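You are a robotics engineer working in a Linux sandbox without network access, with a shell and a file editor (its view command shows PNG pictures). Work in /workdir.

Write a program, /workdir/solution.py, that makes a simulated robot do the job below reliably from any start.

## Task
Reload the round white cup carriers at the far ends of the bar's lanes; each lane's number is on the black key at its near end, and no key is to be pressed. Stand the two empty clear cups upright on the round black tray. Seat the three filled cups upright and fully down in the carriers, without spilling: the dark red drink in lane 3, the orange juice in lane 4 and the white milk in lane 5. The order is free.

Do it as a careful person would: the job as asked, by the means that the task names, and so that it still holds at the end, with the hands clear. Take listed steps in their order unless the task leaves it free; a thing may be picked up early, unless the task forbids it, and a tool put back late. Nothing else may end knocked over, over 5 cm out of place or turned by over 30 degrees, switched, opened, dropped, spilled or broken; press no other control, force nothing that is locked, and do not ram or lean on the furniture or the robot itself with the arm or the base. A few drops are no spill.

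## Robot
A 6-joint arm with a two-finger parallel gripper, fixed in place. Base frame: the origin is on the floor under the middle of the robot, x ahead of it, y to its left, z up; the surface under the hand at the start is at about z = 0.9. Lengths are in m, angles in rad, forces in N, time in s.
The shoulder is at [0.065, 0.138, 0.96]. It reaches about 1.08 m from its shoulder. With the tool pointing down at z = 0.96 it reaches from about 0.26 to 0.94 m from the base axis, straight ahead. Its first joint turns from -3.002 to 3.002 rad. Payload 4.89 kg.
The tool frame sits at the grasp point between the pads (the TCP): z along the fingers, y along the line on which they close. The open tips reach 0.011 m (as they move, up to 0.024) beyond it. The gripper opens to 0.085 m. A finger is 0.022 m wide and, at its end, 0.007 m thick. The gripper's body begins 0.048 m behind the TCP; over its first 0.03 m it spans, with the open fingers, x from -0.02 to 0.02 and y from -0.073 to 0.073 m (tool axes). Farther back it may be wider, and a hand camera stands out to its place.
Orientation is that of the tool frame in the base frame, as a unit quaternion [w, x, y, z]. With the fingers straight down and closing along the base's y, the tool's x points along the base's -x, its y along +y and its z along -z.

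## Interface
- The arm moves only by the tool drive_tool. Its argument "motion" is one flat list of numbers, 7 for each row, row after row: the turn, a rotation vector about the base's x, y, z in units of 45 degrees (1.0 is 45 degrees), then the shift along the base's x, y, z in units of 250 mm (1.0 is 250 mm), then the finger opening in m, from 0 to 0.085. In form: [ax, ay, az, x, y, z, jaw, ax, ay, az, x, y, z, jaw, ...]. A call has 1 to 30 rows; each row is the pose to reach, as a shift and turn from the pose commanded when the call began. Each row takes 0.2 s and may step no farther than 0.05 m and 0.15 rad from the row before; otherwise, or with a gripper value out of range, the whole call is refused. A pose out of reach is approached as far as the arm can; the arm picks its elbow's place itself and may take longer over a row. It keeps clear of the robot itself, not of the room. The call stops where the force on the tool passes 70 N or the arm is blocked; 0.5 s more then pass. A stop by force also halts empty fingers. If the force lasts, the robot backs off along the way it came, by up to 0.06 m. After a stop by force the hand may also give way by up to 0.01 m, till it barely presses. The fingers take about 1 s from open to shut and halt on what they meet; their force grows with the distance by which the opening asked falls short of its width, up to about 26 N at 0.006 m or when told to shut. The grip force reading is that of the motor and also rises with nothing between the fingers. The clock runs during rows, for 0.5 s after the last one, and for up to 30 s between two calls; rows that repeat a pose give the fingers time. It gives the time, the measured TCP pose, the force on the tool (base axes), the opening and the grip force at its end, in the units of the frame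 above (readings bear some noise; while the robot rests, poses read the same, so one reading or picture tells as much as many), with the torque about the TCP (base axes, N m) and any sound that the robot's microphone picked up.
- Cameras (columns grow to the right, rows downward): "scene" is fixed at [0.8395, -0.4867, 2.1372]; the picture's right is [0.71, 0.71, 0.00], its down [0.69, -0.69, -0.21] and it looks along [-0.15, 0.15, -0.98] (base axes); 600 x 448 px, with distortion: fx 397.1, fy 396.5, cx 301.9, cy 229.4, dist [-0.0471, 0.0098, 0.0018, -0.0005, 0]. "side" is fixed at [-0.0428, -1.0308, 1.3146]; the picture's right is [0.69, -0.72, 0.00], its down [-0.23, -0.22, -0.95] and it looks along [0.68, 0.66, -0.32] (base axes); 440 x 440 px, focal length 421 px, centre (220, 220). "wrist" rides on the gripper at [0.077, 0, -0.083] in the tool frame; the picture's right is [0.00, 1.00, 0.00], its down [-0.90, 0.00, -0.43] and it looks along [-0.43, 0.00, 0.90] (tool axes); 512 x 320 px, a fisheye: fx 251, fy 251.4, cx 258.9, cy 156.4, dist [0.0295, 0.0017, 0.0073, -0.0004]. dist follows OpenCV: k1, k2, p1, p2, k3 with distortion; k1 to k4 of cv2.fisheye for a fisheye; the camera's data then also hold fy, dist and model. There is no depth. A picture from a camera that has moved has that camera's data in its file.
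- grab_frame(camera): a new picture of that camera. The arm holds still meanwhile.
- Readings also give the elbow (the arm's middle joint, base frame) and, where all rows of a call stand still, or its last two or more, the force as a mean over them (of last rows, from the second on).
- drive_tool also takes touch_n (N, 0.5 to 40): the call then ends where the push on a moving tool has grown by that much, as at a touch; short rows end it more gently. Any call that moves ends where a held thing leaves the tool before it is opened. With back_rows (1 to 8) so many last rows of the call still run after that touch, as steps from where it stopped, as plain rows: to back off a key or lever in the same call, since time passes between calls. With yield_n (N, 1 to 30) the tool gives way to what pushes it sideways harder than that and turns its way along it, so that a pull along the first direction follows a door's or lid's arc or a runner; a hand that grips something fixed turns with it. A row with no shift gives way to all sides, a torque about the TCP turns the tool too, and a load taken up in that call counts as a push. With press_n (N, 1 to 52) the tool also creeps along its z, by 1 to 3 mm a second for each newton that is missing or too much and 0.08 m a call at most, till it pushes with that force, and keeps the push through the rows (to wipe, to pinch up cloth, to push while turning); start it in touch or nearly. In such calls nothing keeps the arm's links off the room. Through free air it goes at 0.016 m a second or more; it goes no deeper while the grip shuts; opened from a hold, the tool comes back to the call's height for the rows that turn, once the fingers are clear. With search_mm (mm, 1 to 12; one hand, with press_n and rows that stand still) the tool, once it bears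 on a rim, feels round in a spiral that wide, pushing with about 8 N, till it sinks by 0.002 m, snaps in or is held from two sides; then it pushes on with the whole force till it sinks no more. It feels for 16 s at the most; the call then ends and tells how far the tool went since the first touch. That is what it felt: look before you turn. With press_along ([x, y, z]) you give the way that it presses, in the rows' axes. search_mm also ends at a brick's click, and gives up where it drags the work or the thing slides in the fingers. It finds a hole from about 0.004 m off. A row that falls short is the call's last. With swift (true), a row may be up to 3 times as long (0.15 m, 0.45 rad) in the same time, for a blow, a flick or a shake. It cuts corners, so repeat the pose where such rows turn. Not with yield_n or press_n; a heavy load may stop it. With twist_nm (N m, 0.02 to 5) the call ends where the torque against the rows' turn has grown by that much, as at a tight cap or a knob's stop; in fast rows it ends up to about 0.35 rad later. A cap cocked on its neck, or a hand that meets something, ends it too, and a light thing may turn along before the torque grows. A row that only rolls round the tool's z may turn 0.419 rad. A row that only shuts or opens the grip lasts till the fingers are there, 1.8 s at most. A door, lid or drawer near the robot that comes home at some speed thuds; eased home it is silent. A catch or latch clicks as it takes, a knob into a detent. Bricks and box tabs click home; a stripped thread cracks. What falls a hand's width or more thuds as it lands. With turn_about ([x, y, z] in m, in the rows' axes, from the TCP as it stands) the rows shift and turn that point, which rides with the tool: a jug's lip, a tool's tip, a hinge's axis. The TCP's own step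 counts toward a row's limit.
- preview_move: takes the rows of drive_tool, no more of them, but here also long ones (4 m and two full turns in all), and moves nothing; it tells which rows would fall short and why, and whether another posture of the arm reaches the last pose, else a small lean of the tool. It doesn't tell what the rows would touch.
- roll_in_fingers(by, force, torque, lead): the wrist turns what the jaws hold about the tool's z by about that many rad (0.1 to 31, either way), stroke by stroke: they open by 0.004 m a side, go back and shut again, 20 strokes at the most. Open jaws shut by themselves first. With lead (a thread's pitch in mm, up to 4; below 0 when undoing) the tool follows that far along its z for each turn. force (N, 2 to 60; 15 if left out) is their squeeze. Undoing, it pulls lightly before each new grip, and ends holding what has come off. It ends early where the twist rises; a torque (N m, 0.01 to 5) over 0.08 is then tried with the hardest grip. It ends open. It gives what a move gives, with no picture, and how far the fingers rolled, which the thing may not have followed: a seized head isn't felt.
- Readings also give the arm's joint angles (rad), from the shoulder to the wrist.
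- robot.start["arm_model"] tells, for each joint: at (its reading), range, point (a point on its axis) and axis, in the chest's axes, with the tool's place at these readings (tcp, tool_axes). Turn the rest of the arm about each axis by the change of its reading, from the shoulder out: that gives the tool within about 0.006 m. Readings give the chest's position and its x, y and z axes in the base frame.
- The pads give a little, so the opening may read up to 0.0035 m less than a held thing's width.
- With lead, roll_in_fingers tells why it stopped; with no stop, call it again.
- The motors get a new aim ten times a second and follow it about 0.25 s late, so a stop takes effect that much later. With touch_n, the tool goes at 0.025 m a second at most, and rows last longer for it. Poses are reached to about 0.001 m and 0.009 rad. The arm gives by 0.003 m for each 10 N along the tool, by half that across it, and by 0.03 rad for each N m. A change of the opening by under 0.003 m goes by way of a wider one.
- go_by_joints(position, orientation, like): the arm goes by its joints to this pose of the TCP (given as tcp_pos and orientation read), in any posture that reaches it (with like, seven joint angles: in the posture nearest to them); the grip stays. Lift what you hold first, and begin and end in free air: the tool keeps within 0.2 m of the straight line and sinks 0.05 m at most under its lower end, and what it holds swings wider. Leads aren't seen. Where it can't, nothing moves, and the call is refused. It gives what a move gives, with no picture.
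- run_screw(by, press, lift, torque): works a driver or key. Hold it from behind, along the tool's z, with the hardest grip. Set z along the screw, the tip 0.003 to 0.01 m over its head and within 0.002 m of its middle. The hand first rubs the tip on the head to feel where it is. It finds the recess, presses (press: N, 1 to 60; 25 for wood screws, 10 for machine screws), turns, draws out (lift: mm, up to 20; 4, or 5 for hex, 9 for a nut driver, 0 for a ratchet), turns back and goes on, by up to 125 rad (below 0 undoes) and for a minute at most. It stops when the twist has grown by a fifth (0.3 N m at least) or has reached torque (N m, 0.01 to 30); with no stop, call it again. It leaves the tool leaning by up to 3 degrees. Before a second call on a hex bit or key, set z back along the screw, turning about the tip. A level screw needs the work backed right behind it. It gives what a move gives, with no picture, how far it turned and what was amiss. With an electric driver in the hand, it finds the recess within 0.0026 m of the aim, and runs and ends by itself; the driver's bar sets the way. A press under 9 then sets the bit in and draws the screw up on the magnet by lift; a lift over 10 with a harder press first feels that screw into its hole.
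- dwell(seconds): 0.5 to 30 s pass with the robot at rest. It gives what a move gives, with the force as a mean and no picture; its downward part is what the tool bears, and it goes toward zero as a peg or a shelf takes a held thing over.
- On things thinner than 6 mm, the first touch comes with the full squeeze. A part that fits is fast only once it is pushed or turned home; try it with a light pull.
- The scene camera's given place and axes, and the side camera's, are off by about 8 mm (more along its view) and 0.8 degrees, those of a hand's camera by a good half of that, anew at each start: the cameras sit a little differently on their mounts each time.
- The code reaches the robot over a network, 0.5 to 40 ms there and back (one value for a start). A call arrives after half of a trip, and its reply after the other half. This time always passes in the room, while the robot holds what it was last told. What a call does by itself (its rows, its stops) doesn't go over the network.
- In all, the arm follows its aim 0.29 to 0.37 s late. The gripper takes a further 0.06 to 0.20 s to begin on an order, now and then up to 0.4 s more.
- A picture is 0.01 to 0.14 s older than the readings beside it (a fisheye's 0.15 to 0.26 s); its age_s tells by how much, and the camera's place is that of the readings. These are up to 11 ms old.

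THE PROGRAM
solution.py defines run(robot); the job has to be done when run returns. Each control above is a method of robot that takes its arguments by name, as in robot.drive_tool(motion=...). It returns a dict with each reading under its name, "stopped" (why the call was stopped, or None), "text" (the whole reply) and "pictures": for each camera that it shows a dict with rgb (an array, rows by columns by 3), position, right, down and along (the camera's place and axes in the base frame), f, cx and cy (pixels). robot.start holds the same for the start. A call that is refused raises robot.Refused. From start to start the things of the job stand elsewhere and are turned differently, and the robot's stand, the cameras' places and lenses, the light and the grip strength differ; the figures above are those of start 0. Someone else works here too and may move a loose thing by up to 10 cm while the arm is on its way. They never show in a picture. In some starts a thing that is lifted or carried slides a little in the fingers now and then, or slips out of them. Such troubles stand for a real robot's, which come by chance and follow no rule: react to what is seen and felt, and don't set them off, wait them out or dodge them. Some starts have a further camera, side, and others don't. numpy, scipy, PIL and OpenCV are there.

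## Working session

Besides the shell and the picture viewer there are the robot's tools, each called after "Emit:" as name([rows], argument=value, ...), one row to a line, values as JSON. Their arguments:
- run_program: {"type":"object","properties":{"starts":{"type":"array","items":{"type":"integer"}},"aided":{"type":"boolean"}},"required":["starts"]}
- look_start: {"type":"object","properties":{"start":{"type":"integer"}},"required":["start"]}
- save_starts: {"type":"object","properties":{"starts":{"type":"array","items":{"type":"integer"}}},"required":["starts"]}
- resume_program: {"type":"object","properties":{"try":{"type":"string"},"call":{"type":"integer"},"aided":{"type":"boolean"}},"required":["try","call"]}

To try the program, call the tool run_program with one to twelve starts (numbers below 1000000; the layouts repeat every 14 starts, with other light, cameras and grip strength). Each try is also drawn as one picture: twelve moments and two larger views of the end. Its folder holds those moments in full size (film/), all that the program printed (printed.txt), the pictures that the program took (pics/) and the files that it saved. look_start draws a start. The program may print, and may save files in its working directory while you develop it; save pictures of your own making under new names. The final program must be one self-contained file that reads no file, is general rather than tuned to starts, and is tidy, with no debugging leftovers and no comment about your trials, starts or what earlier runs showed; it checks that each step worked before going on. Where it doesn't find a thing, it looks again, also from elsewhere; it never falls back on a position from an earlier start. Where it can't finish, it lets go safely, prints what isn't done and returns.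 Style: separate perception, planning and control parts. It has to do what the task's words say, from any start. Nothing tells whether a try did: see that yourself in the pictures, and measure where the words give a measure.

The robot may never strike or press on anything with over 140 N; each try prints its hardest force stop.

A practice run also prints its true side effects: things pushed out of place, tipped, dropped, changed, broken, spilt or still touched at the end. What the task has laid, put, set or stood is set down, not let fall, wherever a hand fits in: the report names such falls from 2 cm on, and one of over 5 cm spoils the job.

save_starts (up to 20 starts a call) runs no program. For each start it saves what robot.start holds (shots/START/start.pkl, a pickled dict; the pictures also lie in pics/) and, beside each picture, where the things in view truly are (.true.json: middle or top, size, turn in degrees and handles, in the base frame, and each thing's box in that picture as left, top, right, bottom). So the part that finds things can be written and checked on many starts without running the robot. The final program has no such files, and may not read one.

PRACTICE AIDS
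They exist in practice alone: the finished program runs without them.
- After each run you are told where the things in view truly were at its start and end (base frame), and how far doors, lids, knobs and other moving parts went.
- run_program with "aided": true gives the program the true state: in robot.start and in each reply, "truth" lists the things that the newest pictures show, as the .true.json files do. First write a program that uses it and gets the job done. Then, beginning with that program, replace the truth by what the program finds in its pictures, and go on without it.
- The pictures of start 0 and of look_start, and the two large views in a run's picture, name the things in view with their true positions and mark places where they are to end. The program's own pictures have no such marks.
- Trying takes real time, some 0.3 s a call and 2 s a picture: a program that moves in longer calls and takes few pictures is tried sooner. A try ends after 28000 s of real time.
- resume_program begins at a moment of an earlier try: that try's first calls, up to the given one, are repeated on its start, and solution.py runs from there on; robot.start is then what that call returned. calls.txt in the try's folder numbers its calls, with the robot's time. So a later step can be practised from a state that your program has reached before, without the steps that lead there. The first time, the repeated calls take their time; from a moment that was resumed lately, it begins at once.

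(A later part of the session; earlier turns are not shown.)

```bash
cd /workdir && ls runs runs/002_start0 runs/002_start0/pics | head -100 | tr '\n' ' '; head -c 3800 runs/002_start0/printed.txt
```

```text
runs: 002_start0  runs/002_start0: calls.txt film film.png log.pkl pics printed.txt solution.py  runs/002_start0/pics: 000_scene.json 000_scene.png 000_side.json 000_side.png 000_wrist.json 000_wrist.png 003_wrist.json 003_wrist.png 007_wrist.json 007_wrist.png 009_wrist.json 009_wrist.png 013_wrist.json 013_wrist.png 015_wrist.json 015_wrist.png 019_wrist.json 019_wrist.png 021_wrist.json 021_wrist.png 025_wrist.json 025_wrist.png 027_wrist.json 027_wrist.png 030_wrist.json 030_wrist.png 033_wrist.json 033_wrist.png 036_wrist.json 036_wrist.png 038_wrist.json 038_wrist.png 042_wrist.json 042_wrist.png 045_wrist.json 045_wrist.png 051_wrist.json 051_wrist.png 054_wrist.json 054_wrist.png 055_side.json 055_side.png 060_wrist.json 060_wrist.png 063_wrist.json 063_wrist.png 065_wrist.json 065_wrist.png 067_wrist.json 067_wrist.png 071_wrist.json 071_wrist.png 072_scene.json 072_scene.png /workdir/runs/002_start0 True
roll 2.1 [0.5769, 0.1152, 1.188] [-0.6, 0.1, 0.0] [-0.04, -0.03, -0.03] 0.0851 0.1 [-0.037, 0.056, 0.0, 1.398, 1.45, 1.569, 2.599] None []
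time: 2.1
tcp_pos: [0.5769, 0.1152, 1.188]
orientation: [-0.001, 0.968, 0.25, -0.001]
force: [-0.6, 0.1, 0.0]
wrist_torque: [-0.04, -0.03, -0.03]
gripper_width: 0.0851
grip_force: 0.1
joint angles: [-0.037, 0.056, 0.0, 1.398, 1.45, 1.569, 2.599]
elbow: [0.0816, 0.0071, 1.384]
joints allow a turn about the tool's z of: [0.349, -5.585]
chest position: [0.0, -0.0, 0.9602]
chest axes: [[1.0, 0.0, 0.0], [0.0, 1.0, 0.0], [0.0, 0.0, 1.0]]
key 4.2 [0.387, 0.0574, 1.0178] [-0.2, -0.4, -0.7] [0.0, 0.03, 0.01] 0.0851 0.0 [-0.241, -0.435, 0.0, 2.225, 1.791, 1.573, 2.47] None []
taken ['stopped', 'text', 'taken', 'truth', 'pictures']
seat 9.1 [0.9075, 0.323, 1.1199] [-0.9, 0.6, 0.6] [0.0, -0.01, -0.03] 0.0851 0.1 [0.134, 0.674, 0.0, 1.107, 2.571, 1.265, 2.848] None []
seat 10.4 [0.9605, 0.3505, 1.039] [-0.3, -0.4, 0.9] [-0.01, -0.02, 0.07] 0.0851 0.1 [0.159, 0.887, 0.0, 0.942, 2.634, 1.278, 2.871] None []
seat 15.5 [0.9109, 0.096, 1.1226] [-0.7, 0.5, 0.2] [0.05, -0.03, 0.02] 0.0851 0.0 [-0.136, 0.545, 0.0, 1.307, 2.635, 1.248, 2.838] None []
seat 16.8 [0.9671, 0.1073, 1.0388] [1.2, -0.6, -0.1] [0.05, -0.01, 0.01] 0.0851 0.1 [-0.108, 0.749, 0.0, 1.194, 2.744, 1.272, 2.864] None []
seat 20.3 [0.9114, -0.1549, 1.1192] [-0.3, 0.7, -0.4] [0.02, -0.01, 0.0] 0.0851 0.0 [-0.428, 0.569, 0.0, 1.278, 2.632, 1.243, 2.829] None []
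seat 21.6 [0.9738, -0.1466, 1.0364] [0.3, 0.7, -0.1] [0.03, -0.02, 0.0] 0.0851 0.1 [-0.382, 0.78, 0.0, 1.14, 2.716, 1.276, 2.862] None []
cup 26.2 [0.7536, -0.6395, 1.1391] [-1.1, 0.5, -0.2] [0.01, -0.03, 0.02] 0.0851 0.1 [-0.962, 0.768, 0.0, 0.892, 2.452, 1.279, 2.861] None []
cup 27.5 [0.7668, -0.6499, 1.0435] [0.6, 0.0, -1.0] [-0.03, -0.04, -0.03] 0.0851 0.0 [-0.956, 0.866, 0.0, 0.965, 2.628, 1.278, 2.871] None []
cup 30.5 [0.8177, -0.4773, 1.1411] [0.3, -0.1, -0.2] [0.02, 0.03, 0.01] 0.0851 0.1 [-0.796, 0.632, 0.0, 1.121, 2.545, 1.265, 2.857] None []
cup 31.8 [0.8338, -0.4841, 1.0391] [-0.8, 0.3, -0.1] [-0.02, 0.0, 0.01] 0.0851 0.1 [-0.787, 0.747, 0.0, 1.196, 2.737, 1.271, 2.862] None []
cup 34.7 [0.6615, -0.531, 1.1404] [-0.1, 1.1, -0.6] [0.0, -0.03, 0.01] 0.0851 0.0 [-0.991, 0.405, 0.0, 1.475, 2.669, 1.237, 2.817] None []
cup 36.0 [0.6754, -0.5368, 1.04] [0.1, -0.2, -0.4] [0.03, 0.0, -0.01] 0.0851 0.1 [-0.979, 0.532, 0.0, 1.56, 2.882, 1.244, 2.833] None []
in 41.2 [0.7088, -0.5587, 0.958] [-1.0, -1.0, 1.0] [-0.01, -0.01, 0.0] 0.0851 0.0 [-0.956, 0.719, 0.0, 1.484, 2.997, 1.26, 2.85] None []
jaw0.074 42.8 [0.7089, -0.5586, 0.958] [0.5, 1.3, -0.5] [0.0, 0.02, -0.01] 0.0745 0.8 [-0.956, 0.719, 0.0, 1.484, 2.997, 1.262, 2.85] None []
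jaw0.070 44.4 [0.7086, -0.5586, 0.9579] [0.0, 0.5, 3.6] [-0.01, 0.0, -0.01] 0.0718 5.7 [-0.955, 0.719, 0.0, 1.485, 3.002, 1.267, 2.855] None []
jaw0.066 46.0 [0.7083, -0.5585, 0.9582] [0.1, 0.4, 2.0] [-0.02, -0.02, -0.05] 0.0701 15.8 [-0.956, 0.716, 0.0, 1.482, 2.985, 1.262, 2.847] None []
jaw0.062 47.6 [0.7081, -0.5581, 0.9585] [-1.2, -0.8, 3.0] [0.02, 0.03, 0.01] 0.0691 23.1 [-0.956, 0.716, 0.0, 1.484, 2.985, 1.262, 2.847] None []
lift 49.2 [0.7086, -0.5578, 1.0056] [-0.4, -0.1, -2.2] [0.01, 0.01, 0.0] 0.0691 22.8 [-0.956, 0.656, 0.0, 1.454, 2.904, 1.262, 2.848] None []
[{'name': 'cup of red drink', 'centre': [0.711, -0.56, 0.988], 'size': [0.077, 0.075, 0.082], 'yaw': -163.0, 'tilt': 0, 'foot_top_z': [0.947, 1.03]}]
via 55.0 [0.7993, -0.1038, 1.0896] [0.3, -0.2, -1.9] [-0.03, 0.01, 0.0] 0.0688 22.2 [-0.443, 0.326, 0.0, 1.726, 2.822, 1.19, 2.775] None []
via 58.8 [0.9128, 0.3247, 1.0398] [-0.1, 0.0, -2.3] [0.0, -0.05, -0.01] 0.0693 22.3 [0.133, 0.747, 0.0, 1.192, 2.728, 1.253, 2.847] None []
over 60.7 [0.9916, 0.3742, 0.9949] [-0.
```

```bash
cd /workdir && cat > dev/sheet.py <<'E'
import sys,glob,cv2,numpy as np,os
def sheet(files,out,cols=3,scale=1.0):
    ims=[]
    for f in files:
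        im=cv2.imread(f) if isinstance(f,str) else f
        im=cv2.resize(im,(int(512*scale),int(320*scale)),interpolation=cv2.INTER_CUBIC)
        if isinstance(f,str): cv2.putText(im,'/'.join(f.split('/')[1::2])[:-4],(5,15),0,0.45,(0,160,0),1)
        ims.append(im)
    while len(ims)%cols: ims.append(np.zeros_like(ims[0]))
    cv2.imwrite(out,np.vstack([np.hstack(ims[i:i+cols]) for i in range(0,len(ims),cols)]))
if __name__=='__main__':
    d=sys.argv[1]; fs=sorted(glob.glob(d+'/pics/*wrist.png'))
    a,b=int(sys.argv[2]),int(sys.argv[3]); sheet(fs[a:b],'view/sheet.png' if len(sys.argv)<7 else sys.argv[6],int(sys.argv[4]),float(sys.argv[5]))
E
python3 dev/sheet.py runs/002_start0 1 13 3 1.1 view/a.png; python3 dev/sheet.py runs/002_start0 13 25 3 1.1 view/b.png
```

```text
(no output)
```

View /workdir/view/a.png

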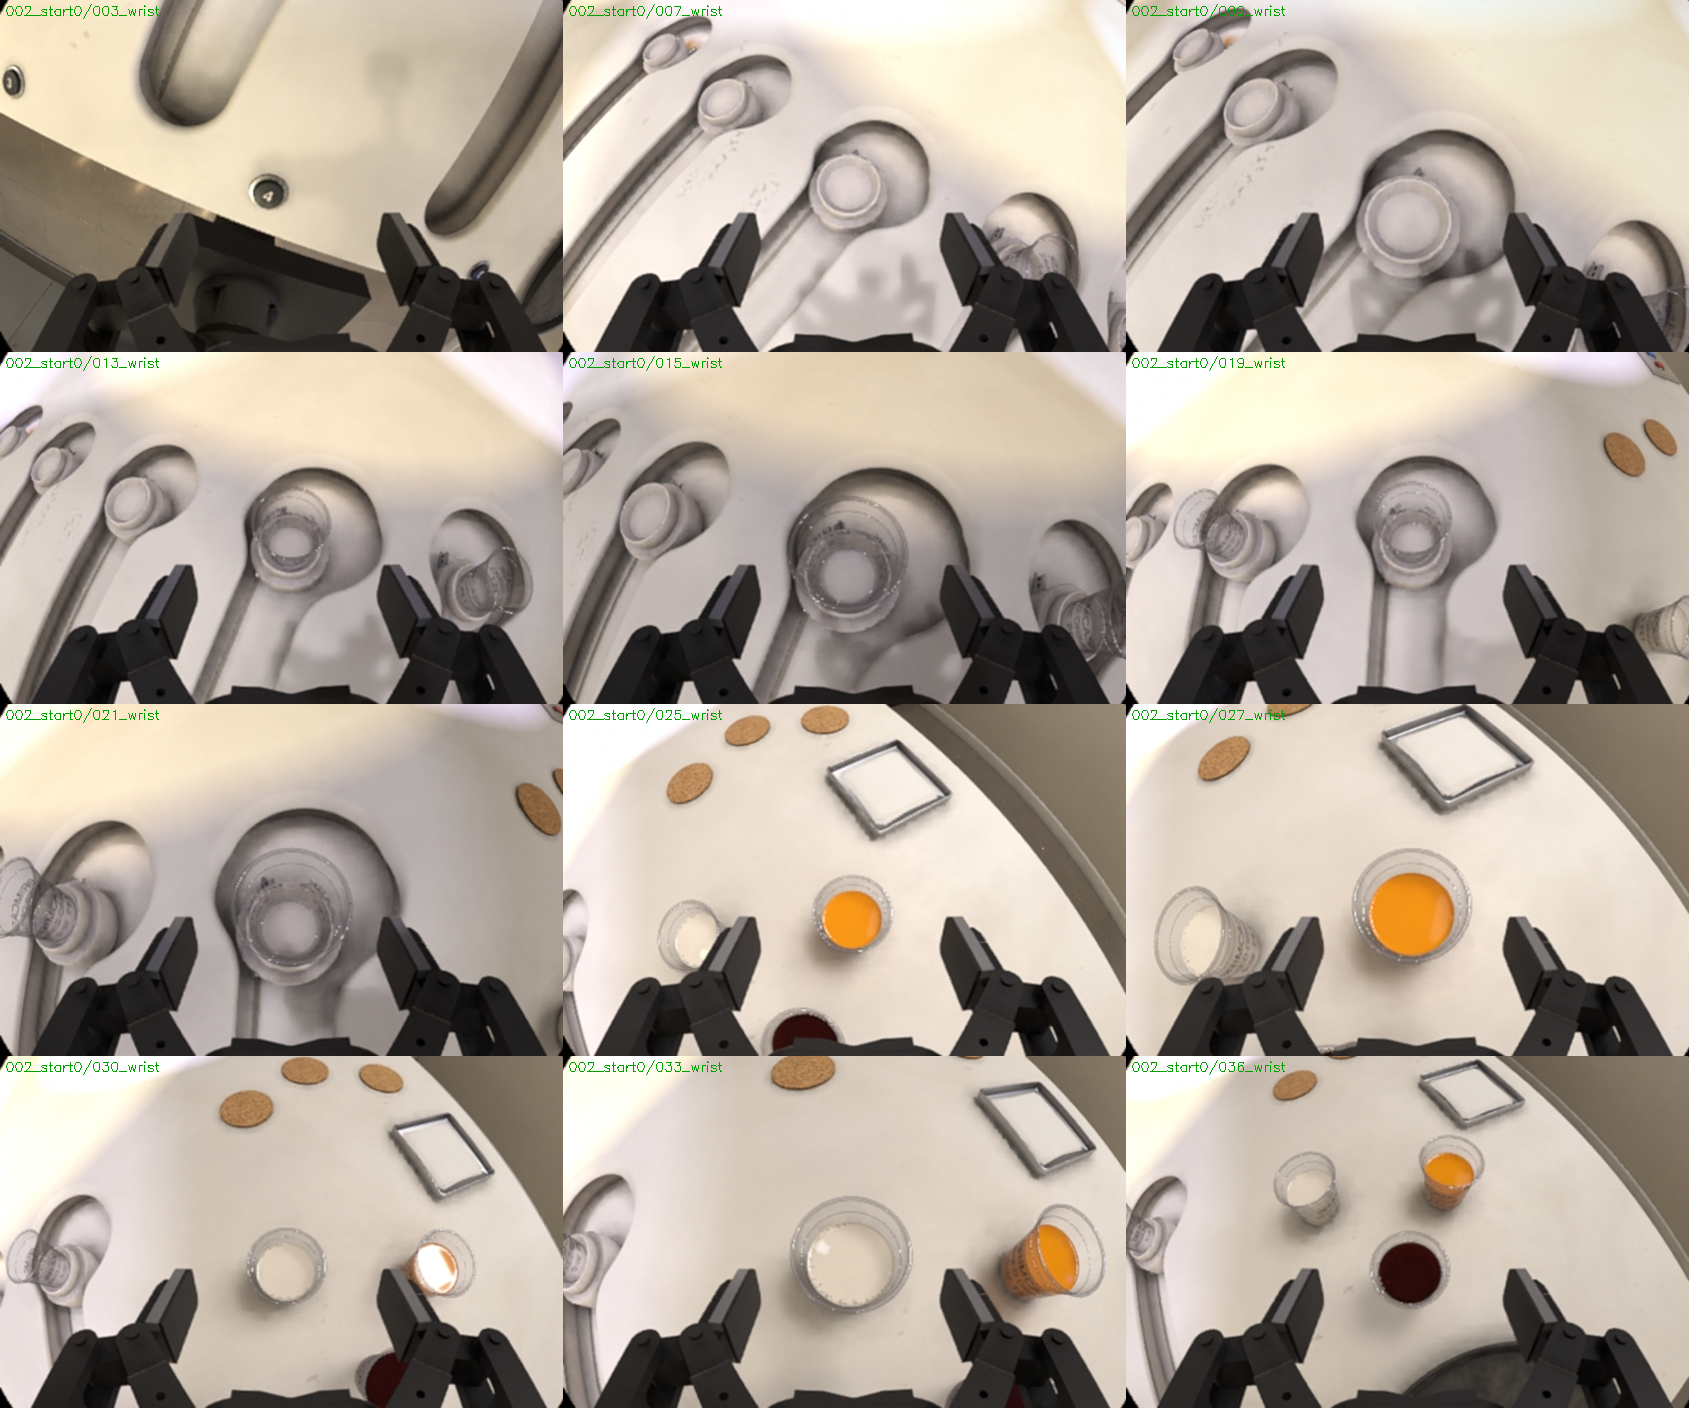

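View /workdir/view/b.png

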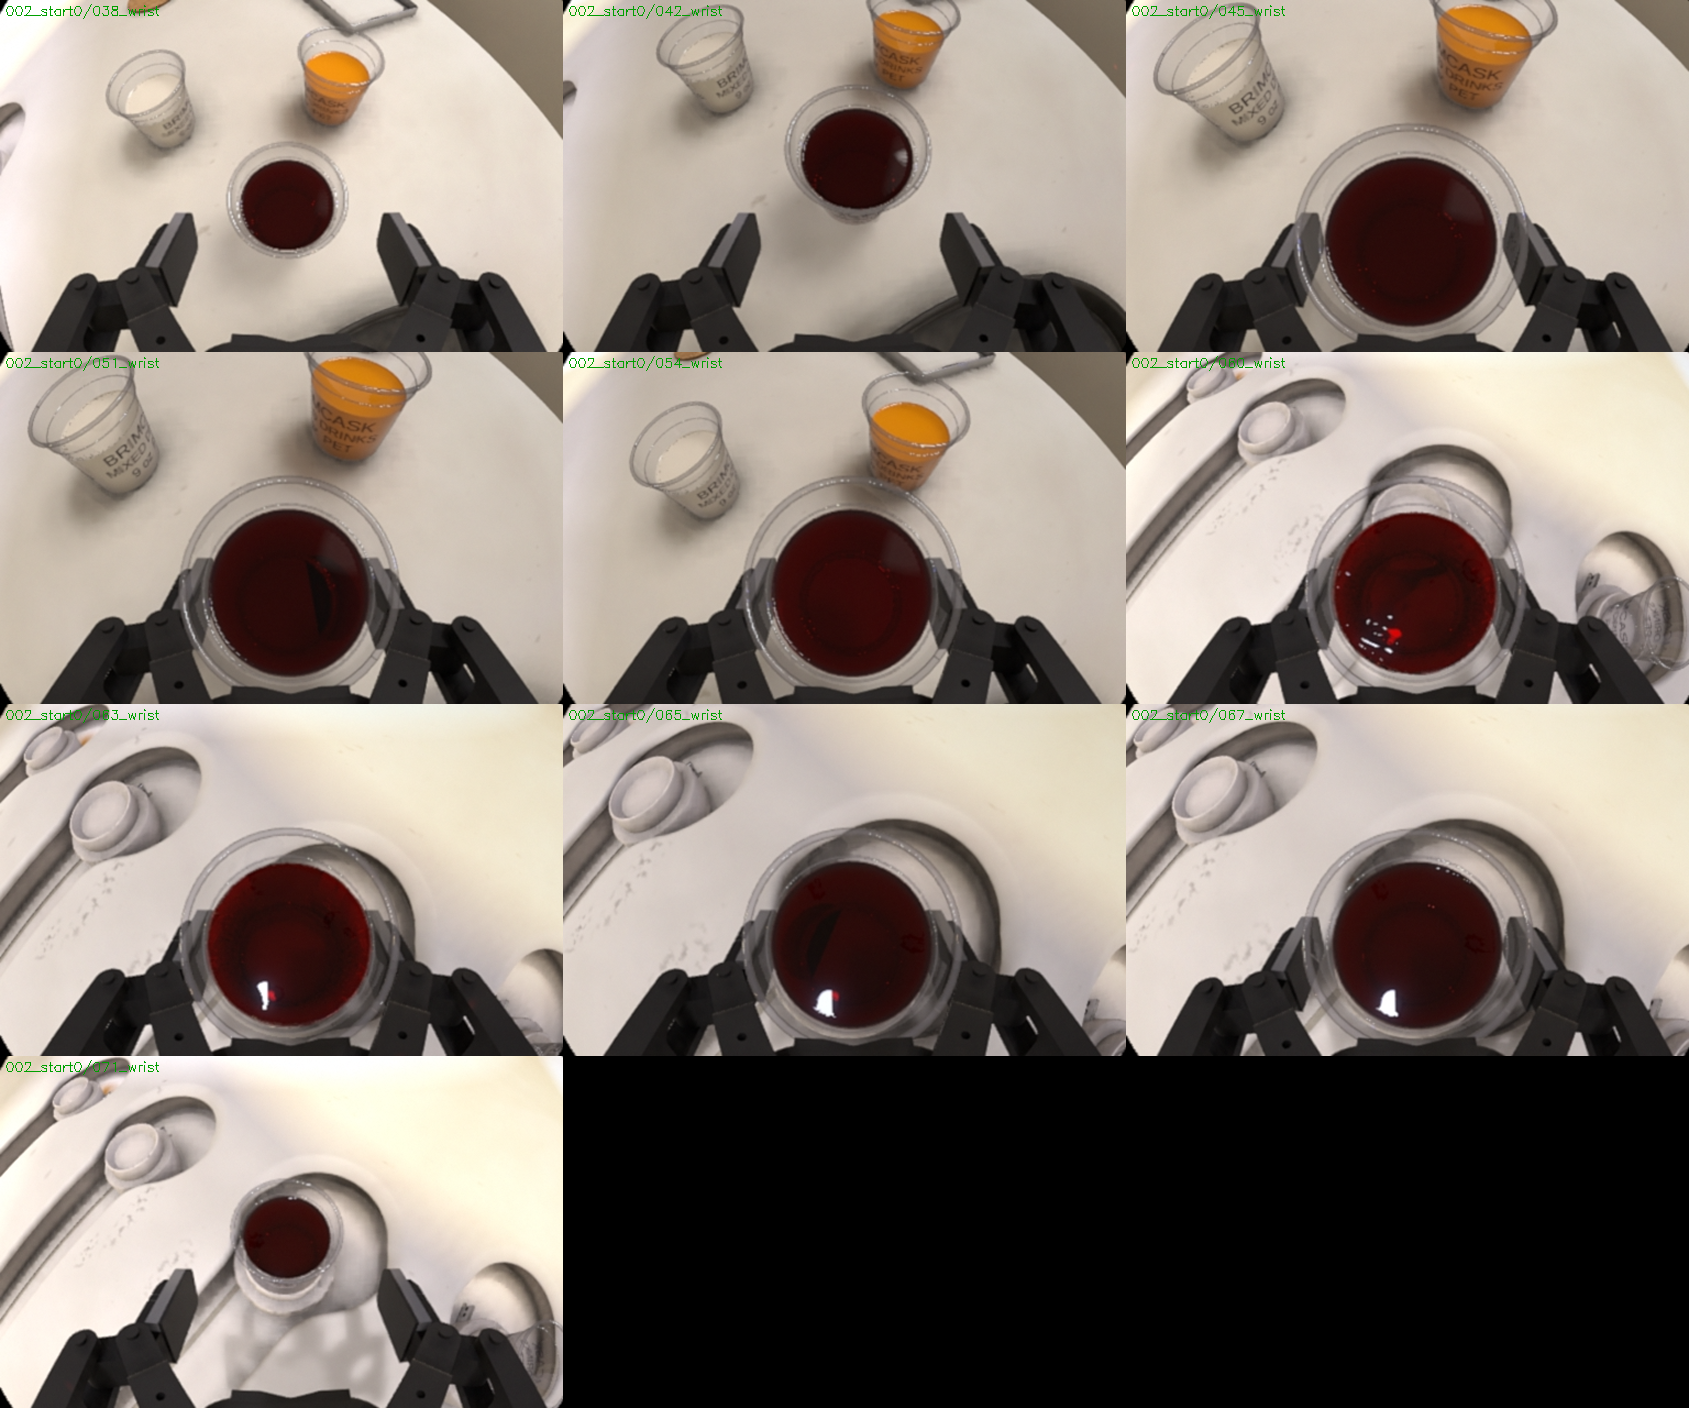

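```bash
cd /workdir && cat > dev/aided1.py <<'E'
import numpy as np, pickle
from scipy.spatial.transform import Rotation as Rot
np.set_printoptions(precision=4,suppress=True,linewidth=160)
UP=np.array([0,0,1.]); rad=np.radians; AX=np.array([.06,0.])
def tool(az,tilt):
    z=np.array([np.sin(tilt)*np.cos(az),np.sin(tilt)*np.sin(az),-np.cos(tilt)])
    y=np.array([np.sin(az),-np.cos(az),0]); return np.c_[np.cross(y,z),y,z]
def bearing(p): return np.arctan2(p[1],p[0]-.06)
def head(az): return np.array([np.cos(az),np.sin(az),0])
class H:
    def __init__(s,r): s.r=r; s.up(r.start); s.jaw=.085; s.log=[]; s.pose=None; s.truth={}
    def up(s,d):
        s.d=d; s.p=np.array(d['tcp_pos']); w,x,y,z=d['orientation']; s.R=Rot.from_quat([x,y,z,w]).as_matrix()
        if d['stopped'] and 'as much as was asked' not in d['stopped']: print('   STOP',d['time'],d['stopped'],d['tcp_pos'],d['gripper_width'],d['grip_force'])
        extra=[l for l in d['text'].split('\n') if 'sound' in l or 'short' in l or 'hear' in l]
        if extra: print('   TEXT',extra)
        return d
    def show(s,tag):
        d=s.d; print(tag,d['time'],d['tcp_pos'],d['force'],d['gripper_width'],d['grip_force'])
    def send(s,poses,hold=2,**k):
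        rows=[np.r_[Rot.from_matrix(R@s.R.T).as_rotvec()/(np.pi/4),(p-s.p)/.25,s.jaw] for p,R in poses]
        rows+=rows[-1:]*hold
        return s.up(s.r.drive_tool(motion=[float(v) for v in np.ravel(rows)],**k))
    def go(s,p,az,tilt,step=.04,arc=False,**k):
        p=np.array(p,float); a0=np.arctan2(s.R[0,1],-s.R[1,1]); t0=np.arccos(np.clip(-s.R[2,2],-1,1)); p0=s.p.copy()
        def at(f):
            q=p0+f*(p-p0)
            if arc:
                b=bearing(p0)+f*(bearing(p)-bearing(p0)); r=(1-f)*np.linalg.norm(p0[:2]-AX)+f*np.linalg.norm(p[:2]-AX)
                q[:2]=AX+r*head(b)[:2]
            return q,tool(a0+f*(az-a0),t0+f*(tilt-t0))
        L=sum(np.linalg.norm(at(f+.1)[0]-at(f)[0]) for f in np.arange(0,1,.1)); A=np.hypot(az-a0,tilt-t0)
        n=max(1,L/step,A/.11); legs=int(np.ceil(n/24))
        for i in range(legs):
            m=int(np.ceil(n/legs)); v=np.convolve(np.ones(m),np.ones(3)); fs=np.cumsum(v)/v.sum()
            d=s.send([at((i+f)/legs) for f in fs],**k)
            if d['stopped']: return d
        return d
    def grip(s,j):
        s.jaw=j; return s.send([(s.p,s.R)],hold=2)
    def pic(s,tag,cam='wrist'):
        d=s.r.grab_frame(camera=cam); s.log.append((tag,cam,d,s.d)); return d['truth']
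def pos(t): return np.array(t.get('centre',t.get('top')))
def iscup(t): return t['name'] in('plastic cup','cup of red drink')
def near(T,p,f=iscup):
    c=[t for t in T if f(t)]
    return min(c,key=lambda t:np.linalg.norm(pos(t)[:2]-p[:2])) if c else None
def run(robot):
    h=H(robot)
    try: job(robot,h)
    finally: pickle.dump((robot.start,h.log),open('log.pkl','wb'))
def job(robot,h):
    T=robot.start['truth']
    def at(n): return [pos(t) for t in T if t['name']==n]
    seats={i:at(n+' lane cup seat')[0] for i,n in ((3,'third'),(4,'fourth'),(5,'fifth'))}
    tray=at('round tray')[0]
    q=h.d['joint angles']; roll=2.8-q[6]; n=int(np.ceil(roll/.38))
    h.up(robot.drive_tool(motion=[float(v) for i in list(range(1,n+1))+[n,n] for v in (0,0,-roll*min(i,n)/n/(np.pi/4),0,0,0,.085)]))
    keys={i:seats[4]+[-.66,y,.011] for i,y in ((5,-.355),(4,-.065),(3,.219))}
    p=np.r_[keys[3][:2]+[.15,.25],1.2]; h.go(p,bearing(p)+rad(5),rad(10),arc=True); h.pic('survey','scene'); h.pic('survey')
    for i in (3,4,5):
        k=keys[i]; az=bearing(k)+rad(5); p=k+head(az)*(0 if np.linalg.norm(k[:2]-AX)>.29 else .04)+UP*.055
        h.go(p+UP*.1,az,0,arc=True); h.pic(f'keyfar{i}'); h.go(p,az,0); h.pic(f'key{i}'); h.go(p+UP*.1,az,0)
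    p=np.r_[seats[5][:2]-[.35,0],1.2]; h.go(p,bearing(p)+rad(10),rad(42),arc=True); h.pic('mid')
    def hover(c,az,tilt,back=.10): return c-tool(az,tilt)[:,2]*back
    def transit(p,az,tilt):
        if h.p[2]<1.055:
            r=np.linalg.norm(h.p[:2]-AX); a0=np.arctan2(h.R[0,1],-h.R[1,1]); t0=np.arccos(-h.R[2,2])
            h.go(np.r_[(h.p-head(a0)*max(0,r-.98))[:2],1.065],a0,t0,step=.02)
        r=np.linalg.norm(p[:2]-AX); q=np.r_[(p-head(az)*max(0,r-.98))[:2],max(1.065,p[2])]
        d=h.go(q,az,tilt,arc=True)
        if d['stopped']: return d
        return h.go(p,az,tilt,step=.02)
    def inhand(tag):
        t=near(h.pic(tag),h.p); o=pos(t)-h.p; a0=np.arctan2(h.R[0,1],-h.R[1,1])
        print('  ',tag,h.d['time'],'off',np.round([o@head(a0),o@head(a0+np.pi/2),o[2]],4),'tilt',t['tilt'],'w',h.d['gripper_width'],h.d['grip_force'],'z',t['foot_top_z']); return t
    def transfer(c,dest,tilt,name):
        for attempt in range(3):
            for it in range(4):
                az=bearing(c)+rad(12); g=np.r_[(c-.003*head(az))[:2],c[2]+.017]
                if it==0: transit(hover(g,az,tilt,.16),az,tilt); t=near(h.pic('far_'+name),c)
                transit(hover(g,az,tilt),az,tilt) if it else h.go(hover(g,az,tilt),az,tilt)
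                c2=pos(near(h.pic('hover_'+name),c))
                if np.linalg.norm(c2-c)>.002: print('  moved at hover',c,c2,pos(t)); c=c2; continue
                h.go(hover(g,az,tilt,.05),az,tilt,step=.015); c2=pos(near(h.pic('close_'+name),c))
                if np.linalg.norm(c2-c)>.002: print('  moved at close',c,c2); c=c2; h.go(hover(g,az,tilt),az,tilt); continue
                break
            h.go(g,az,tilt,step=.012); inhand('in_'+name); h.grip(.063)
            d=h.go(g+UP*.03,az,tilt,step=.01); t=inhand('lift_'+name)
            if h.d['grip_force']>5:
                to=dest(); a2=bearing(to)+rad(12)
                d=transit(np.r_[(to-.003*head(a2))[:2],to[2]+.058+.04],a2,tilt); t=inhand('over_'+name)
                if h.d['grip_force']>5: break
            print('  LOST',t); h.grip(.085); c=pos(t)
            if t['tilt']>10: return
            h.go(h.p-h.R[:,2]*.08,np.arctan2(h.R[0,1],-h.R[1,1]),tilt)
        else: return
        to=dest(); h.go(h.p+np.r_[(to-pos(t))[:2],0],a2,tilt,step=.01)
        h.go(np.r_[h.p[:2],to[2]+.03],a2,tilt,step=.005,touch_n=3,hold=0); h.show('  down'); h.up(robot.dwell(seconds=.5)); inhand('down_'+name)
        h.grip(.085); h.go(hover(h.p,a2,tilt),a2,tilt,step=.015); t=near(h.pic('after_'+name),to); print(name,'placed',pos(t)-to,t['tilt'],t['foot_top_z'])
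    def spot(sg):
        def f():
            t=near(h.pic('tray','scene'),tray,lambda t:t['name']=='round tray'); p=pos(t) if t else tray
            if np.linalg.norm(p-tray)>.002: print('  tray moved',tray,p)
            b=bearing(p)+rad(12); return np.r_[(p+sg*.072*head(b+np.pi/2)+.02*head(b))[:2],.907]
        return f
    transfer(seats[5]+UP*.041,spot(-1),rad(42),'e5'); transfer(seats[4]+UP*.041,spot(1),rad(42),'e4')
    for i in (5,4,3):
        c=seats[i]; az=bearing(c)+rad(12); tilt=rad(48)
        transit(np.r_[(c-.1*head(az))[:2],1.07],az,tilt); h.pic(f'seatfar{i}')
        h.go(np.r_[(c-.04*head(az))[:2],1.0],az,tilt); h.pic(f'seat{i}')
    T=h.pic('all','scene'); cups=[t for t in T if iscup(t) and abs(pos(t)[2]-.941)<.002]
    red=[t for t in cups if 'red' in t['name']]; rest=sorted([t for t in cups if t not in red],key=lambda t:pos(t)[1])
    todo=[(pos(t),l) for t,l in zip(red+rest,(3,4,5))]
    for c,l in sorted(todo,key=lambda x:np.linalg.norm(x[0][:2]-AX)):
        transfer(c,lambda:seats[l],rad(50 if l==3 else 42),f'f{l}')
    p=np.array([.5,.4,1.2]); transit(p,bearing(p)+.2,rad(30)); h.pic('end','scene')
E
cp dev/aided1.py solution.py
```

```text
(no output)
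```

Emit:
run_program(starts=[3,7,9], aided=true)

```text
start 3: the program ran to its end; ended at 267 s after 169 calls; force stops 0; side effects: none; picture: runs/003_start3/film.png
truly, at the start (base frame, m): plastic cup middle [1.005, 0.22, 0.937], turned -90.0 degrees; round tray middle [0.462, -0.624, 0.912], turned -21.0 degrees; plastic cup middle [1.012, -0.05, 0.937], turned -90.0 degrees; cup of red drink middle [0.577, -0.27, 0.941], turned 102.0 degrees; third lane cup seat top [0.995, 0.476, 0.896], turned -90.0 degrees; plastic cup middle [0.883, -0.515, 0.941], turned -14.0 degrees; fourth lane cup seat top [1.005, 0.22, 0.896], turned -90.0 degrees; plastic cup middle [0.924, -0.304, 0.941], turned 158.0 degrees; fifth lane cup seat top [1.012, -0.05, 0.896], turned -90.0 degrees; fourth lane key middle [0.345, 0.155, 0.904], slid to -0.0 (shut 0.0, open 0.003); fifth lane key middle [0.345, -0.135, 0.904], slid to -0.0 (shut 0.0, open 0.003)
truly, at the end (base frame, m): plastic cup middle [0.528, -0.586, 0.945], turned -152.0 degrees; round tray middle [0.462, -0.624, 0.912], turned -21.0 degrees; plastic cup middle [0.423, -0.688, 0.945], turned -145.0 degrees; cup of red drink middle [0.994, 0.476, 0.937], turned 157.0 degrees; third lane cup seat top [0.995, 0.476, 0.896], turned -90.0 degrees; plastic cup middle [1.003, 0.219, 0.937], turned 31.0 degrees; fourth lane cup seat top [1.005, 0.22, 0.896], turned -90.0 degrees; plastic cup middle [1.012, -0.05, 0.937], turned 175.0 degrees; fifth lane cup seat top [1.012, -0.05, 0.896], turned -90.0 degrees; third lane key middle [0.345, 0.439, 0.904], slid to -0.0 (shut 0.0, open 0.003); fourth lane key middle [0.345, 0.155, 0.904], slid to -0.0 (shut 0.0, open 0.003)
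truly, parts that move: fourth lane key slides from 0 (shut) to 3 (open) mm: -0 at the start, -0 to -0 on the way, -0 at the end; fifth lane key slides from 0 (shut) to 3 (open) mm: -0 at the start, -0 to -0 on the way, -0 at the end; second lane key slides from 0 (shut) to 3 (open) mm: -0 at the start, -0 to -0 on the way, -0 at the end; third lane key slides from 0 (shut) to 3 (open) mm: -0 at the start, -0 to -0 on the way, -0 at the end; first lane key slides from 0 (shut) to 3 (open) mm: -0 at the start, -0 to -0 on the way, -0 at the end; bar power switch turns from 0 (shut) to 90 (open) degrees: 90 at the start, 90 to 90 on the way, 90 at the end; fifth cup carrier slides from 0 (shut) to 605 (open) mm: 0 at the start, 0 to 0 on the way, 0 at the end; fourth cup carrier slides from 0 (shut) to 599 (open) mm: 0 at the start, 0 to 0 on the way, 0 at the end
   in_e5 44.4 off [ 0.0025  0.0005 -0.0177] tilt 0 w 0.085 0.1 z [0.895, 0.978]
   lift_e5 48.3 off [ 0.0033  0.0007 -0.0201] tilt 1 w 0.0672 12.8 z [0.919, 1.003]
   over_e5 59.1 off [ 0.0049 -0.0003 -0.0177] tilt 2 w 0.0667 10.3 z [0.943, 1.03]
  down 63.7 [0.4207, -0.6835, 0.9637] [0.3, 0.7, -0.1] 0.0667 10.6
   down_e5 64.7 off [ 0.0056 -0.0003 -0.018 ] tilt 2 w 0.0667 10.2 z [0.903, 0.989]
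e5 placed [-0.002   0.0009  0.038 ] 0 [0.904, 0.986]
   in_e4 87.5 off [ 0.0044  0.001  -0.0164] tilt 0 w 0.0853 0.0 z [0.895, 0.978]
   lift_e4 92.0 off [ 0.0055 -0.0004 -0.0179] tilt 0 w 0.0677 14.7 z [0.924, 1.007]
   over_e4 104.9 off [ 0.0117 -0.0005 -0.0117] tilt 4 w 0.0656 7.8 z [0.948, 1.036]
  down 109.7 [0.5184, -0.5789, 0.9585] [0.0, -0.4, 0.3] 0.0656 7.8
   down_e4 110.7 off [ 0.0126 -0.     -0.0116] tilt 1 w 0.0656 7.3 z [0.905, 0.989]
e4 placed [0.0008 0.0015 0.038 ] 0 [0.904, 0.986]
   in_f3 159.8 off [ 0.0022 -0.0005 -0.0174] tilt 0 w 0.0851 0.1 z [0.9, 0.982]
   lift_f3 163.5 off [ 0.0022  0.0003 -0.0183] tilt 0 w 0.0692 25.0 z [0.927, 1.009]
   over_f3 173.9 off [ 0.0056 -0.0003 -0.0171] tilt 6 w 0.068 18.7 z [0.928, 1.021]
  down 178.0 [0.9896, 0.4722, 0.9608] [0.6, 0.5, -0.1] 0.068 19.0
   down_f3 179.1 off [ 0.0061  0.0002 -0.0169] tilt 6 w 0.068 19.4 z [0.897, 0.99]
f3 placed [-0.001  0.     0.041] 0 [0.895, 0.978]
   in_f5 199.2 off [ 0.0027 -0.0012 -0.0175] tilt 0 w 0.0852 0.1 z [0.9, 0.982]
   lift_f5 203.7 off [ 0.0036  0.0004 -0.0191] tilt 0 w 0.0668 15.5 z [0.925, 1.008]
   over_f5 211.1 off [ 0.0035  0.0007 -0.0186] tilt 0 w 0.0668 14.9 z [0.935, 1.017]
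  down 215.6 [1.0086, -0.0509, 0.9554] [-0.5, 0.6, 0.1] 0.0668 14.7
   down_f5 216.6 off [ 0.0035  0.0005 -0.0184] tilt 0 w 0.0668 15.2 z [0.895, 0.978]
f5 placed [0.    0.    0.041] 0 [0.895, 0.978]
   in_f4 235.1 off [ 0.0035  0.0005 -0.0163] tilt 0 w 0.0856 0.1 z [0.9, 0.982]
   lift_f4 239.1 off [ 0.0038 -0.0004 -0.0183] tilt 2 w 0.067 14.3 z [0.925, 1.01]
   over_f4 249.0 off [ 0.0063 -0.0008 -0.0175] tilt 6 w 0.0661 11.5 z [0.932, 1.023]
  down 253.4 [0.9988, 0.2177, 0.9562] [0.1, 0.3, -1.5] 0.0661 10.8
   down_f4 254.5 off [ 0.0071  0.0003 -0.0167] tilt 5 w 0.0661 11.0 z [0.895, 0.984]
f4 placed [-0.002 -0.001  0.041] 0 [0.895, 0.978]

start 7: the program ran to its end; ended at 265 s after 167 calls; force stops 0; side effects: none; picture: runs/003_start7/film.png
truly, at the start (base frame, m): plastic cup middle [1.005, 0.02, 0.937], turned -90.0 degrees; round tray middle [0.475, -0.564, 0.912], turned -19.0 degrees; plastic cup middle [1.012, -0.25, 0.937], turned -90.0 degrees; cup of red drink middle [0.75, -0.423, 0.941], turned -90.0 degrees; third lane cup seat top [0.995, 0.276, 0.896], turned -90.0 degrees; plastic cup middle [0.768, -0.69, 0.941], turned 21.0 degrees; fourth lane cup seat top [1.005, 0.02, 0.896], turned -90.0 degrees; plastic cup middle [0.938, -0.483, 0.941], turned 47.0 degrees; fifth lane cup seat top [1.012, -0.25, 0.896], turned -90.0 degrees; third lane key middle [0.345, 0.239, 0.904], slid to -0.0 (shut 0.0, open 0.003); fourth lane key middle [0.345, -0.045, 0.904], slid to -0.0 (shut 0.0, open 0.003); second lane key middle [0.345, 0.513, 0.904], slid to -0.0 (shut 0.0, open 0.003)
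truly, at the end (base frame, m): plastic cup middle [0.535, -0.523, 0.945], turned -139.0 degrees; round tray middle [0.475, -0.564, 0.912], turned -19.0 degrees; plastic cup middle [0.44, -0.63, 0.945], turned -134.0 degrees; cup of red drink middle [0.995, 0.275, 0.937], turned -43.0 degrees; third lane cup seat top [0.995, 0.276, 0.896], turned -90.0 degrees; plastic cup middle [1.004, 0.02, 0.937], turned 68.0 degrees; fourth lane cup seat top [1.005, 0.02, 0.896], turned -90.0 degrees; plastic cup middle [1.014, -0.25, 0.937], turned 62.0 degrees; fifth lane cup seat top [1.012, -0.25, 0.896], turned -90.0 degrees; second lane key middle [0.345, 0.513, 0.904], slid to -0.0 (shut 0.0, open 0.003); third lane key middle [0.345, 0.239, 0.904], slid to -0.0 (shut 0.0, open 0.003)
truly, parts that move: third lane key slides from 0 (shut) to 3 (open) mm: -0 at the start, -0 to -0 on the way, -0 at the end; fourth lane key slides from 0 (shut) to 3 (open) mm: -0 at the start, -0 to -0 on the way, -0 at the end; second lane key slides from 0 (shut) to 3 (open) mm: -0 at the start, -0 to -0 on the way, -0 at the end; first lane key slides from 0 (shut) to 3 (open) mm: -0 at the start, -0 to -0 on the way, -0 at the end; fifth lane key slides from 0 (shut) to 3 (open) mm: -0 at the start, -0 to -0 on the way, -0 at the end; fifth cup carrier slides from 0 (shut) to 605 (open) mm: 0 at the start, 0 to 0 on the way, 0 at the end; fourth cup carrier slides from 0 (shut) to 599 (open) mm: 0 at the start, 0 to 0 on the way, 0 at the end; third cup carrier slides from 0 (shut) to 591 (open) mm: 0 at the start, 0 to 0 on the way, 0 at the end
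   in_e5 42.8 off [ 0.0045 -0.0008 -0.0168] tilt 0 w 0.0853 0.0 z [0.895, 0.978]
   lift_e5 47.2 off [ 0.005  -0.0001 -0.0178] tilt 0 w 0.0691 12.6 z [0.923, 1.006]
   over_e5 57.0 off [ 0.0059 -0.0001 -0.0178] tilt 0 w 0.0691 13.0 z [0.945, 1.028]
  down 61.7 [0.4359, -0.627, 0.963] [0.4, 0.4, 0.3] 0.0686 12.4
   down_e5 62.7 off [ 0.0057  0.0001 -0.0174] tilt 1 w 0.0686 12.3 z [0.904, 0.987]
e5 placed [-0.0021  0.0011  0.038 ] 0 [0.904, 0.986]
   in_e4 83.4 off [ 0.0025  0.0001 -0.0174] tilt 0 w 0.0847 0.0 z [0.895, 0.978]
   lift_e4 87.9 off [ 0.0036 -0.0001 -0.0191] tilt 0 w 0.07 16.2 z [0.923, 1.006]
   over_e4 98.0 off [ 0.0041 -0.     -0.0186] tilt 1 w 0.0697 13.8 z [0.943, 1.027]
  down 102.7 [0.5331, -0.5216, 0.9638] [0.0, 1.0, -0.1] 0.07 13.3
   down_e4 103.7 off [ 0.0037 -0.0002 -0.0182] tilt 1 w 0.07 13.3 z [0.904, 0.988]
e4 placed [-0.0028  0.0005  0.038 ] 0 [0.904, 0.986]
   in_f3 152.1 off [ 0.0037 -0.0013 -0.0191] tilt 0 w 0.0846 0.1 z [0.9, 0.982]
   lift_f3 156.6 off [ 0.0041  0.0002 -0.02  ] tilt 1 w 0.0698 17.0 z [0.923, 1.007]
   over_f3 166.7 off [ 0.0044 -0.0001 -0.0193] tilt 1 w 0.0698 17.1 z [0.933, 1.016]
  down 171.3 [0.9924, 0.2732, 0.9562] [-0.4, -0.5, -1.2] 0.0693 16.7
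   down_f3 172.3 off [ 0.0042  0.0006 -0.0195] tilt 0 w 0.0693 17.2 z [0.896, 0.979]
f3 placed [ 0.    -0.001  0.041] 0 [0.895, 0.978]
   in_f4 193.8 off [ 0.0018  0.0002 -0.018 ] tilt 0 w 0.0853 0.1 z [0.9, 0.982]
   lift_f4 198.7 off [ 0.0026  0.0007 -0.0184] tilt 0 w 0.0694 13.8 z [0.926, 1.009]
   over_f4 208.8 off [ 0.0024  0.0006 -0.0192] tilt 0 w 0.0694 13.9 z [0.935, 1.018]
  down 213.3 [1.0017, 0.0187, 0.9556] [-0.7, -0.6, -1.6] 0.0694 13.9
   down_f4 214.4 off [ 0.0023  0.0006 -0.0189] tilt 0 w 0.0694 13.7 z [0.896, 0.979]
f4 placed [-0.001  0.     0.041] 0 [0.895, 0.978]
   in_f5 233.3 off [ 0.0027 -0.0001 -0.0173] tilt 0 w 0.0854 0.0 z [0.9, 0.982]
   lift_f5 237.8 off [ 0.0029 -0.0001 -0.0183] tilt 0 w 0.0693 13.2 z [0.928, 1.01]
   over_f5 245.5 off [ 0.0026 -0.0005 -0.018 ] tilt 0 w 0.0693 13.5 z [0.933, 1.016]
  down 250.1 [1.0106, -0.2495, 0.9551] [1.0, -0.5, 0.5] 0.0693 14.4
   down_f5 251.1 off [ 0.0035 -0.0003 -0.0181] tilt 0 w 0.0693 13.6 z [0.895, 0.978]
f5 placed [0.002 0.    0.041] 0 [0.895, 0.978]

start 9: the program ran to its end; ended at 270 s after 168 calls; force stops 0; side effects: none; picture: runs/003_start9/film.png
truly, at the start (base frame, m): plastic cup middle [0.955, 0.27, 0.937], turned -90.0 degrees; round tray middle [0.46, -0.226, 0.912], turned 176.0 degrees; plastic cup middle [0.962, 0.0, 0.937], turned -90.0 degrees; cup of red drink middle [0.809, -0.273, 0.941], turned 167.0 degrees; third lane cup seat top [0.945, 0.526, 0.896], turned -90.0 degrees; plastic cup middle [0.727, -0.442, 0.941], turned 170.0 degrees; fourth lane cup seat top [0.955, 0.27, 0.896], turned -90.0 degrees; plastic cup middle [0.937, -0.362, 0.941], turned 61.0 degrees; fifth lane cup seat top [0.962, 0.0, 0.896], turned -90.0 degrees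; fourth lane key middle [0.295, 0.205, 0.904], slid to -0.0 (shut 0.0, open 0.003)
truly, at the end (base frame, m): plastic cup middle [0.502, -0.163, 0.945], turned -129.0 degrees; round tray middle [0.46, -0.226, 0.912], turned 176.0 degrees; plastic cup middle [0.452, -0.298, 0.945], turned -126.0 degrees; cup of red drink middle [0.945, 0.526, 0.937], turned -145.0 degrees; third lane cup seat top [0.945, 0.526, 0.896], turned -90.0 degrees; plastic cup middle [0.955, 0.27, 0.937], turned -143.0 degrees; fourth lane cup seat top [0.955, 0.27, 0.896], turned -90.0 degrees; plastic cup middle [0.962, 0.0, 0.937], turned 83.0 degrees; fifth lane cup seat top [0.962, 0.0, 0.896], turned -90.0 degrees; third lane key middle [0.295, 0.489, 0.904], slid to -0.0 (shut 0.0, open 0.003); fourth lane key middle [0.295, 0.205, 0.904], slid to -0.0 (shut 0.0, open 0.003)
truly, parts that move: fourth lane key slides from 0 (shut) to 3 (open) mm: -0 at the start, -0 to -0 on the way, -0 at the end; second lane key slides from 0 (shut) to 3 (open) mm: -0 at the start, -0 to -0 on the way, -0 at the end; third lane key slides from 0 (shut) to 3 (open) mm: -0 at the start, -0 to -0 on the way, -0 at the end; first lane key slides from 0 (shut) to 3 (open) mm: -0 at the start, -0 to -0 on the way, -0 at the end; fifth lane key slides from 0 (shut) to 3 (open) mm: -0 at the start, -0 to -0 on the way, -0 at the end; bar power switch turns from 0 (shut) to 90 (open) degrees: 90 at the start, 90 to 90 on the way, 90 at the end; fifth cup carrier slides from 0 (shut) to 605 (open) mm: 0 at the start, 0 to 0 on the way, 0 at the end; fourth cup carrier slides from 0 (shut) to 599 (open) mm: 0 at the start, 0 to 0 on the way, -0 at the end
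roached as far as the arm can: row 18 (row 18: joint 3 at its end (1 is at the shoulder); short by 0.009 m and 0.017 rad)']
   in_e5 44.5 off [ 0.0031  0.0005 -0.0176] tilt 0 w 0.0852 0.1 z [0.895, 0.978]
   lift_e5 49.1 off [ 0.0045  0.0002 -0.0192] tilt 0 w 0.0672 12.9 z [0.921, 1.004]
   over_e5 58.7 off [ 0.0045  0.0007 -0.0164] tilt 1 w 0.0669 11.2 z [0.946, 1.03]
  down 63.5 [0.4537, -0.2989, 0.9616] [0.9, 0.3, 0.9] 0.0669 11.1
   down_e5 64.5 off [ 0.0048 -0.0001 -0.016 ] tilt 0 w 0.0669 10.7 z [0.905, 0.987]
   STOP 68.9 stopped in row 9: the arm was blocked; the commanded pose is now the measured one [0.4029, -0.2744, 1.0249] 0.0852 0.1
e5 placed [-0.0005  0.0007  0.038 ] 0 [0.904, 0.986]
   in_e4 84.7 off [ 0.0024  0.0003 -0.0171] tilt 0 w 0.0852 0.1 z [0.895, 0.978]
   lift_e4 90.0 off [ 0.0033  0.0001 -0.0199] tilt 1 w 0.0684 14.6 z [0.92, 1.004]
   over_e4 99.8 off [ 0.0068 -0.0008 -0.0162] tilt 2 w 0.0667 11.1 z [0.946, 1.032]
  down 104.5 [0.494, -0.1618, 0.9615] [0.2, 0.9, -0.4] 0.0667 10.4
   down_e4 105.5 off [ 0.0074  0.0003 -0.0147] tilt 1 w 0.0667 10.4 z [0.905, 0.989]
e4 placed [0.0013 0.0003 0.038 ] 0 [0.904, 0.986]
   in_f3 154.4 off [ 0.0028  0.0017 -0.0205] tilt 0 w 0.0853 0.0 z [0.9, 0.982]
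   lift_f3 159.0 off [ 0.0034 -0.0002 -0.0203] tilt 1 w 0.0694 19.9 z [0.923, 1.006]
   over_f3 169.3 off [ 0.0052 -0.0004 -0.019 ] tilt 3 w 0.069 16.8 z [0.932, 1.019]
  down 173.8 [0.9412, 0.5225, 0.9567] [0.5, 0.3, -1.0] 0.069 16.8
   down_f3 174.9 off [ 0.0052  0.     -0.0191] tilt 3 w 0.069 16.5 z [0.895, 0.982]
f3 placed [0.    0.    0.041] 0 [0.895, 0.978]
   in_f4 198.4 off [ 0.0032  0.0007 -0.0178] tilt 0 w 0.0851 0.0 z [0.9, 0.982]
   lift_f4 203.0 off [ 0.0033  0.0004 -0.0198] tilt 1 w 0.0668 13.4 z [0.926, 1.009]
   over_f4 213.2 off [ 0.0052  0.0003 -0.0196] tilt 2 w 0.0664 10.6 z [0.932, 1.018]
  down 217.7 [0.9507, 0.2677, 0.9567] [-0.4, 0.4, 0.9] 0.0664 12.3
   down_f4 218.7 off [ 0.0047 -0.0001 -0.0197] tilt 1 w 0.0664 12.0 z [0.895, 0.979]
f4 placed [0.    0.    0.041] 0 [0.895, 0.978]
   in_f5 238.4 off [ 0.0018  0.0004 -0.0172] tilt 0 w 0.0848 0.1 z [0.9, 0.982]
   lift_f5 243.1 off [ 0.0029 -0.0001 -0.0184] tilt 0 w 0.0683 14.9 z [0.926, 1.009]
   over_f5 251.3 off [ 0.003  -0.0008 -0.0181] tilt 0 w 0.0683 14.6 z [0.933, 1.016]
  down 255.8 [0.9595, 0.0001, 0.9551] [0.6, 0.7, 0.2] 0.0683 15.0
   down_f5 256.9 off [ 0.0024 -0.0006 -0.0182] tilt 0 w 0.0683 14.8 z [0.895, 0.978]
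f5 placed [0.    0.    0.041] 0 [0.895, 0.978]
```

```bash
cd /workdir && python3 - <<'E'
s=open('dev/aided1.py').read()
head=s[:s.index('def job(robot,h):')]
open('dev/head1.py','w').write(head)
open('solution.py','w').write(head+'''
def job(robot,h):
    T=robot.start['truth']
    def at(n): return [pos(t) for t in T if t['name']==n]
    c=at('fifth lane cup seat')[0]+UP*.041; seat=c.copy()
    q=h.d['joint angles']; roll=2.8-q[6]; n=int(np.ceil(roll/.38))
    h.up(robot.drive_tool(motion=[float(v) for i in list(range(1,n+1))+[n,n] for v in (0,0,-roll*min(i,n)/n/(np.pi/4),0,0,0,.085)]))
    def inhand(tag):
        t=near(h.pic(tag),h.p); o=pos(t)-h.p; a0=np.arctan2(h.R[0,1],-h.R[1,1])
        print('  ',tag,h.d['time'],np.round([o@head(a0)*1e3,o[2]*1e3],1),t['tilt'],h.d['gripper_width'],h.d['grip_force']); return t
    tilt=rad(42); az=bearing(c)+rad(12); z=tool(az,tilt)[:,2]
    for jaw,dz,dx in ((.067,.017,.003),(.063,.017,.003),(.05,.017,.003),(.063,.012,.006)):
        print('jaw',jaw,dz,dx)
        g=c-dx*head(az)+UP*dz
        h.go(g-.1*z,az,tilt,arc=True); h.go(g,az,tilt,step=.015); h.grip(jaw); inhand('shut')
        h.go(g+UP*.05,az,tilt,step=.015); inhand('lift')
        h.up(robot.dwell(seconds=12)); inhand('dwell')
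        h.go(g+UP*.1-[.45,0,0],az,tilt); h.go(g+UP*.05,az,tilt); t=inhand('move')
        h.go(h.p+np.r_[(seat-pos(t))[:2],0],az,tilt); h.go(h.p-UP*.07,az,tilt,step=.005,touch_n=3,hold=0); h.up(robot.dwell(seconds=.5)); h.grip(.085)
        h.go(h.p-.1*z,az,tilt,step=.015); c=pos(near(h.pic('x'),seat))
''')
E
```

```text
(no output)
```

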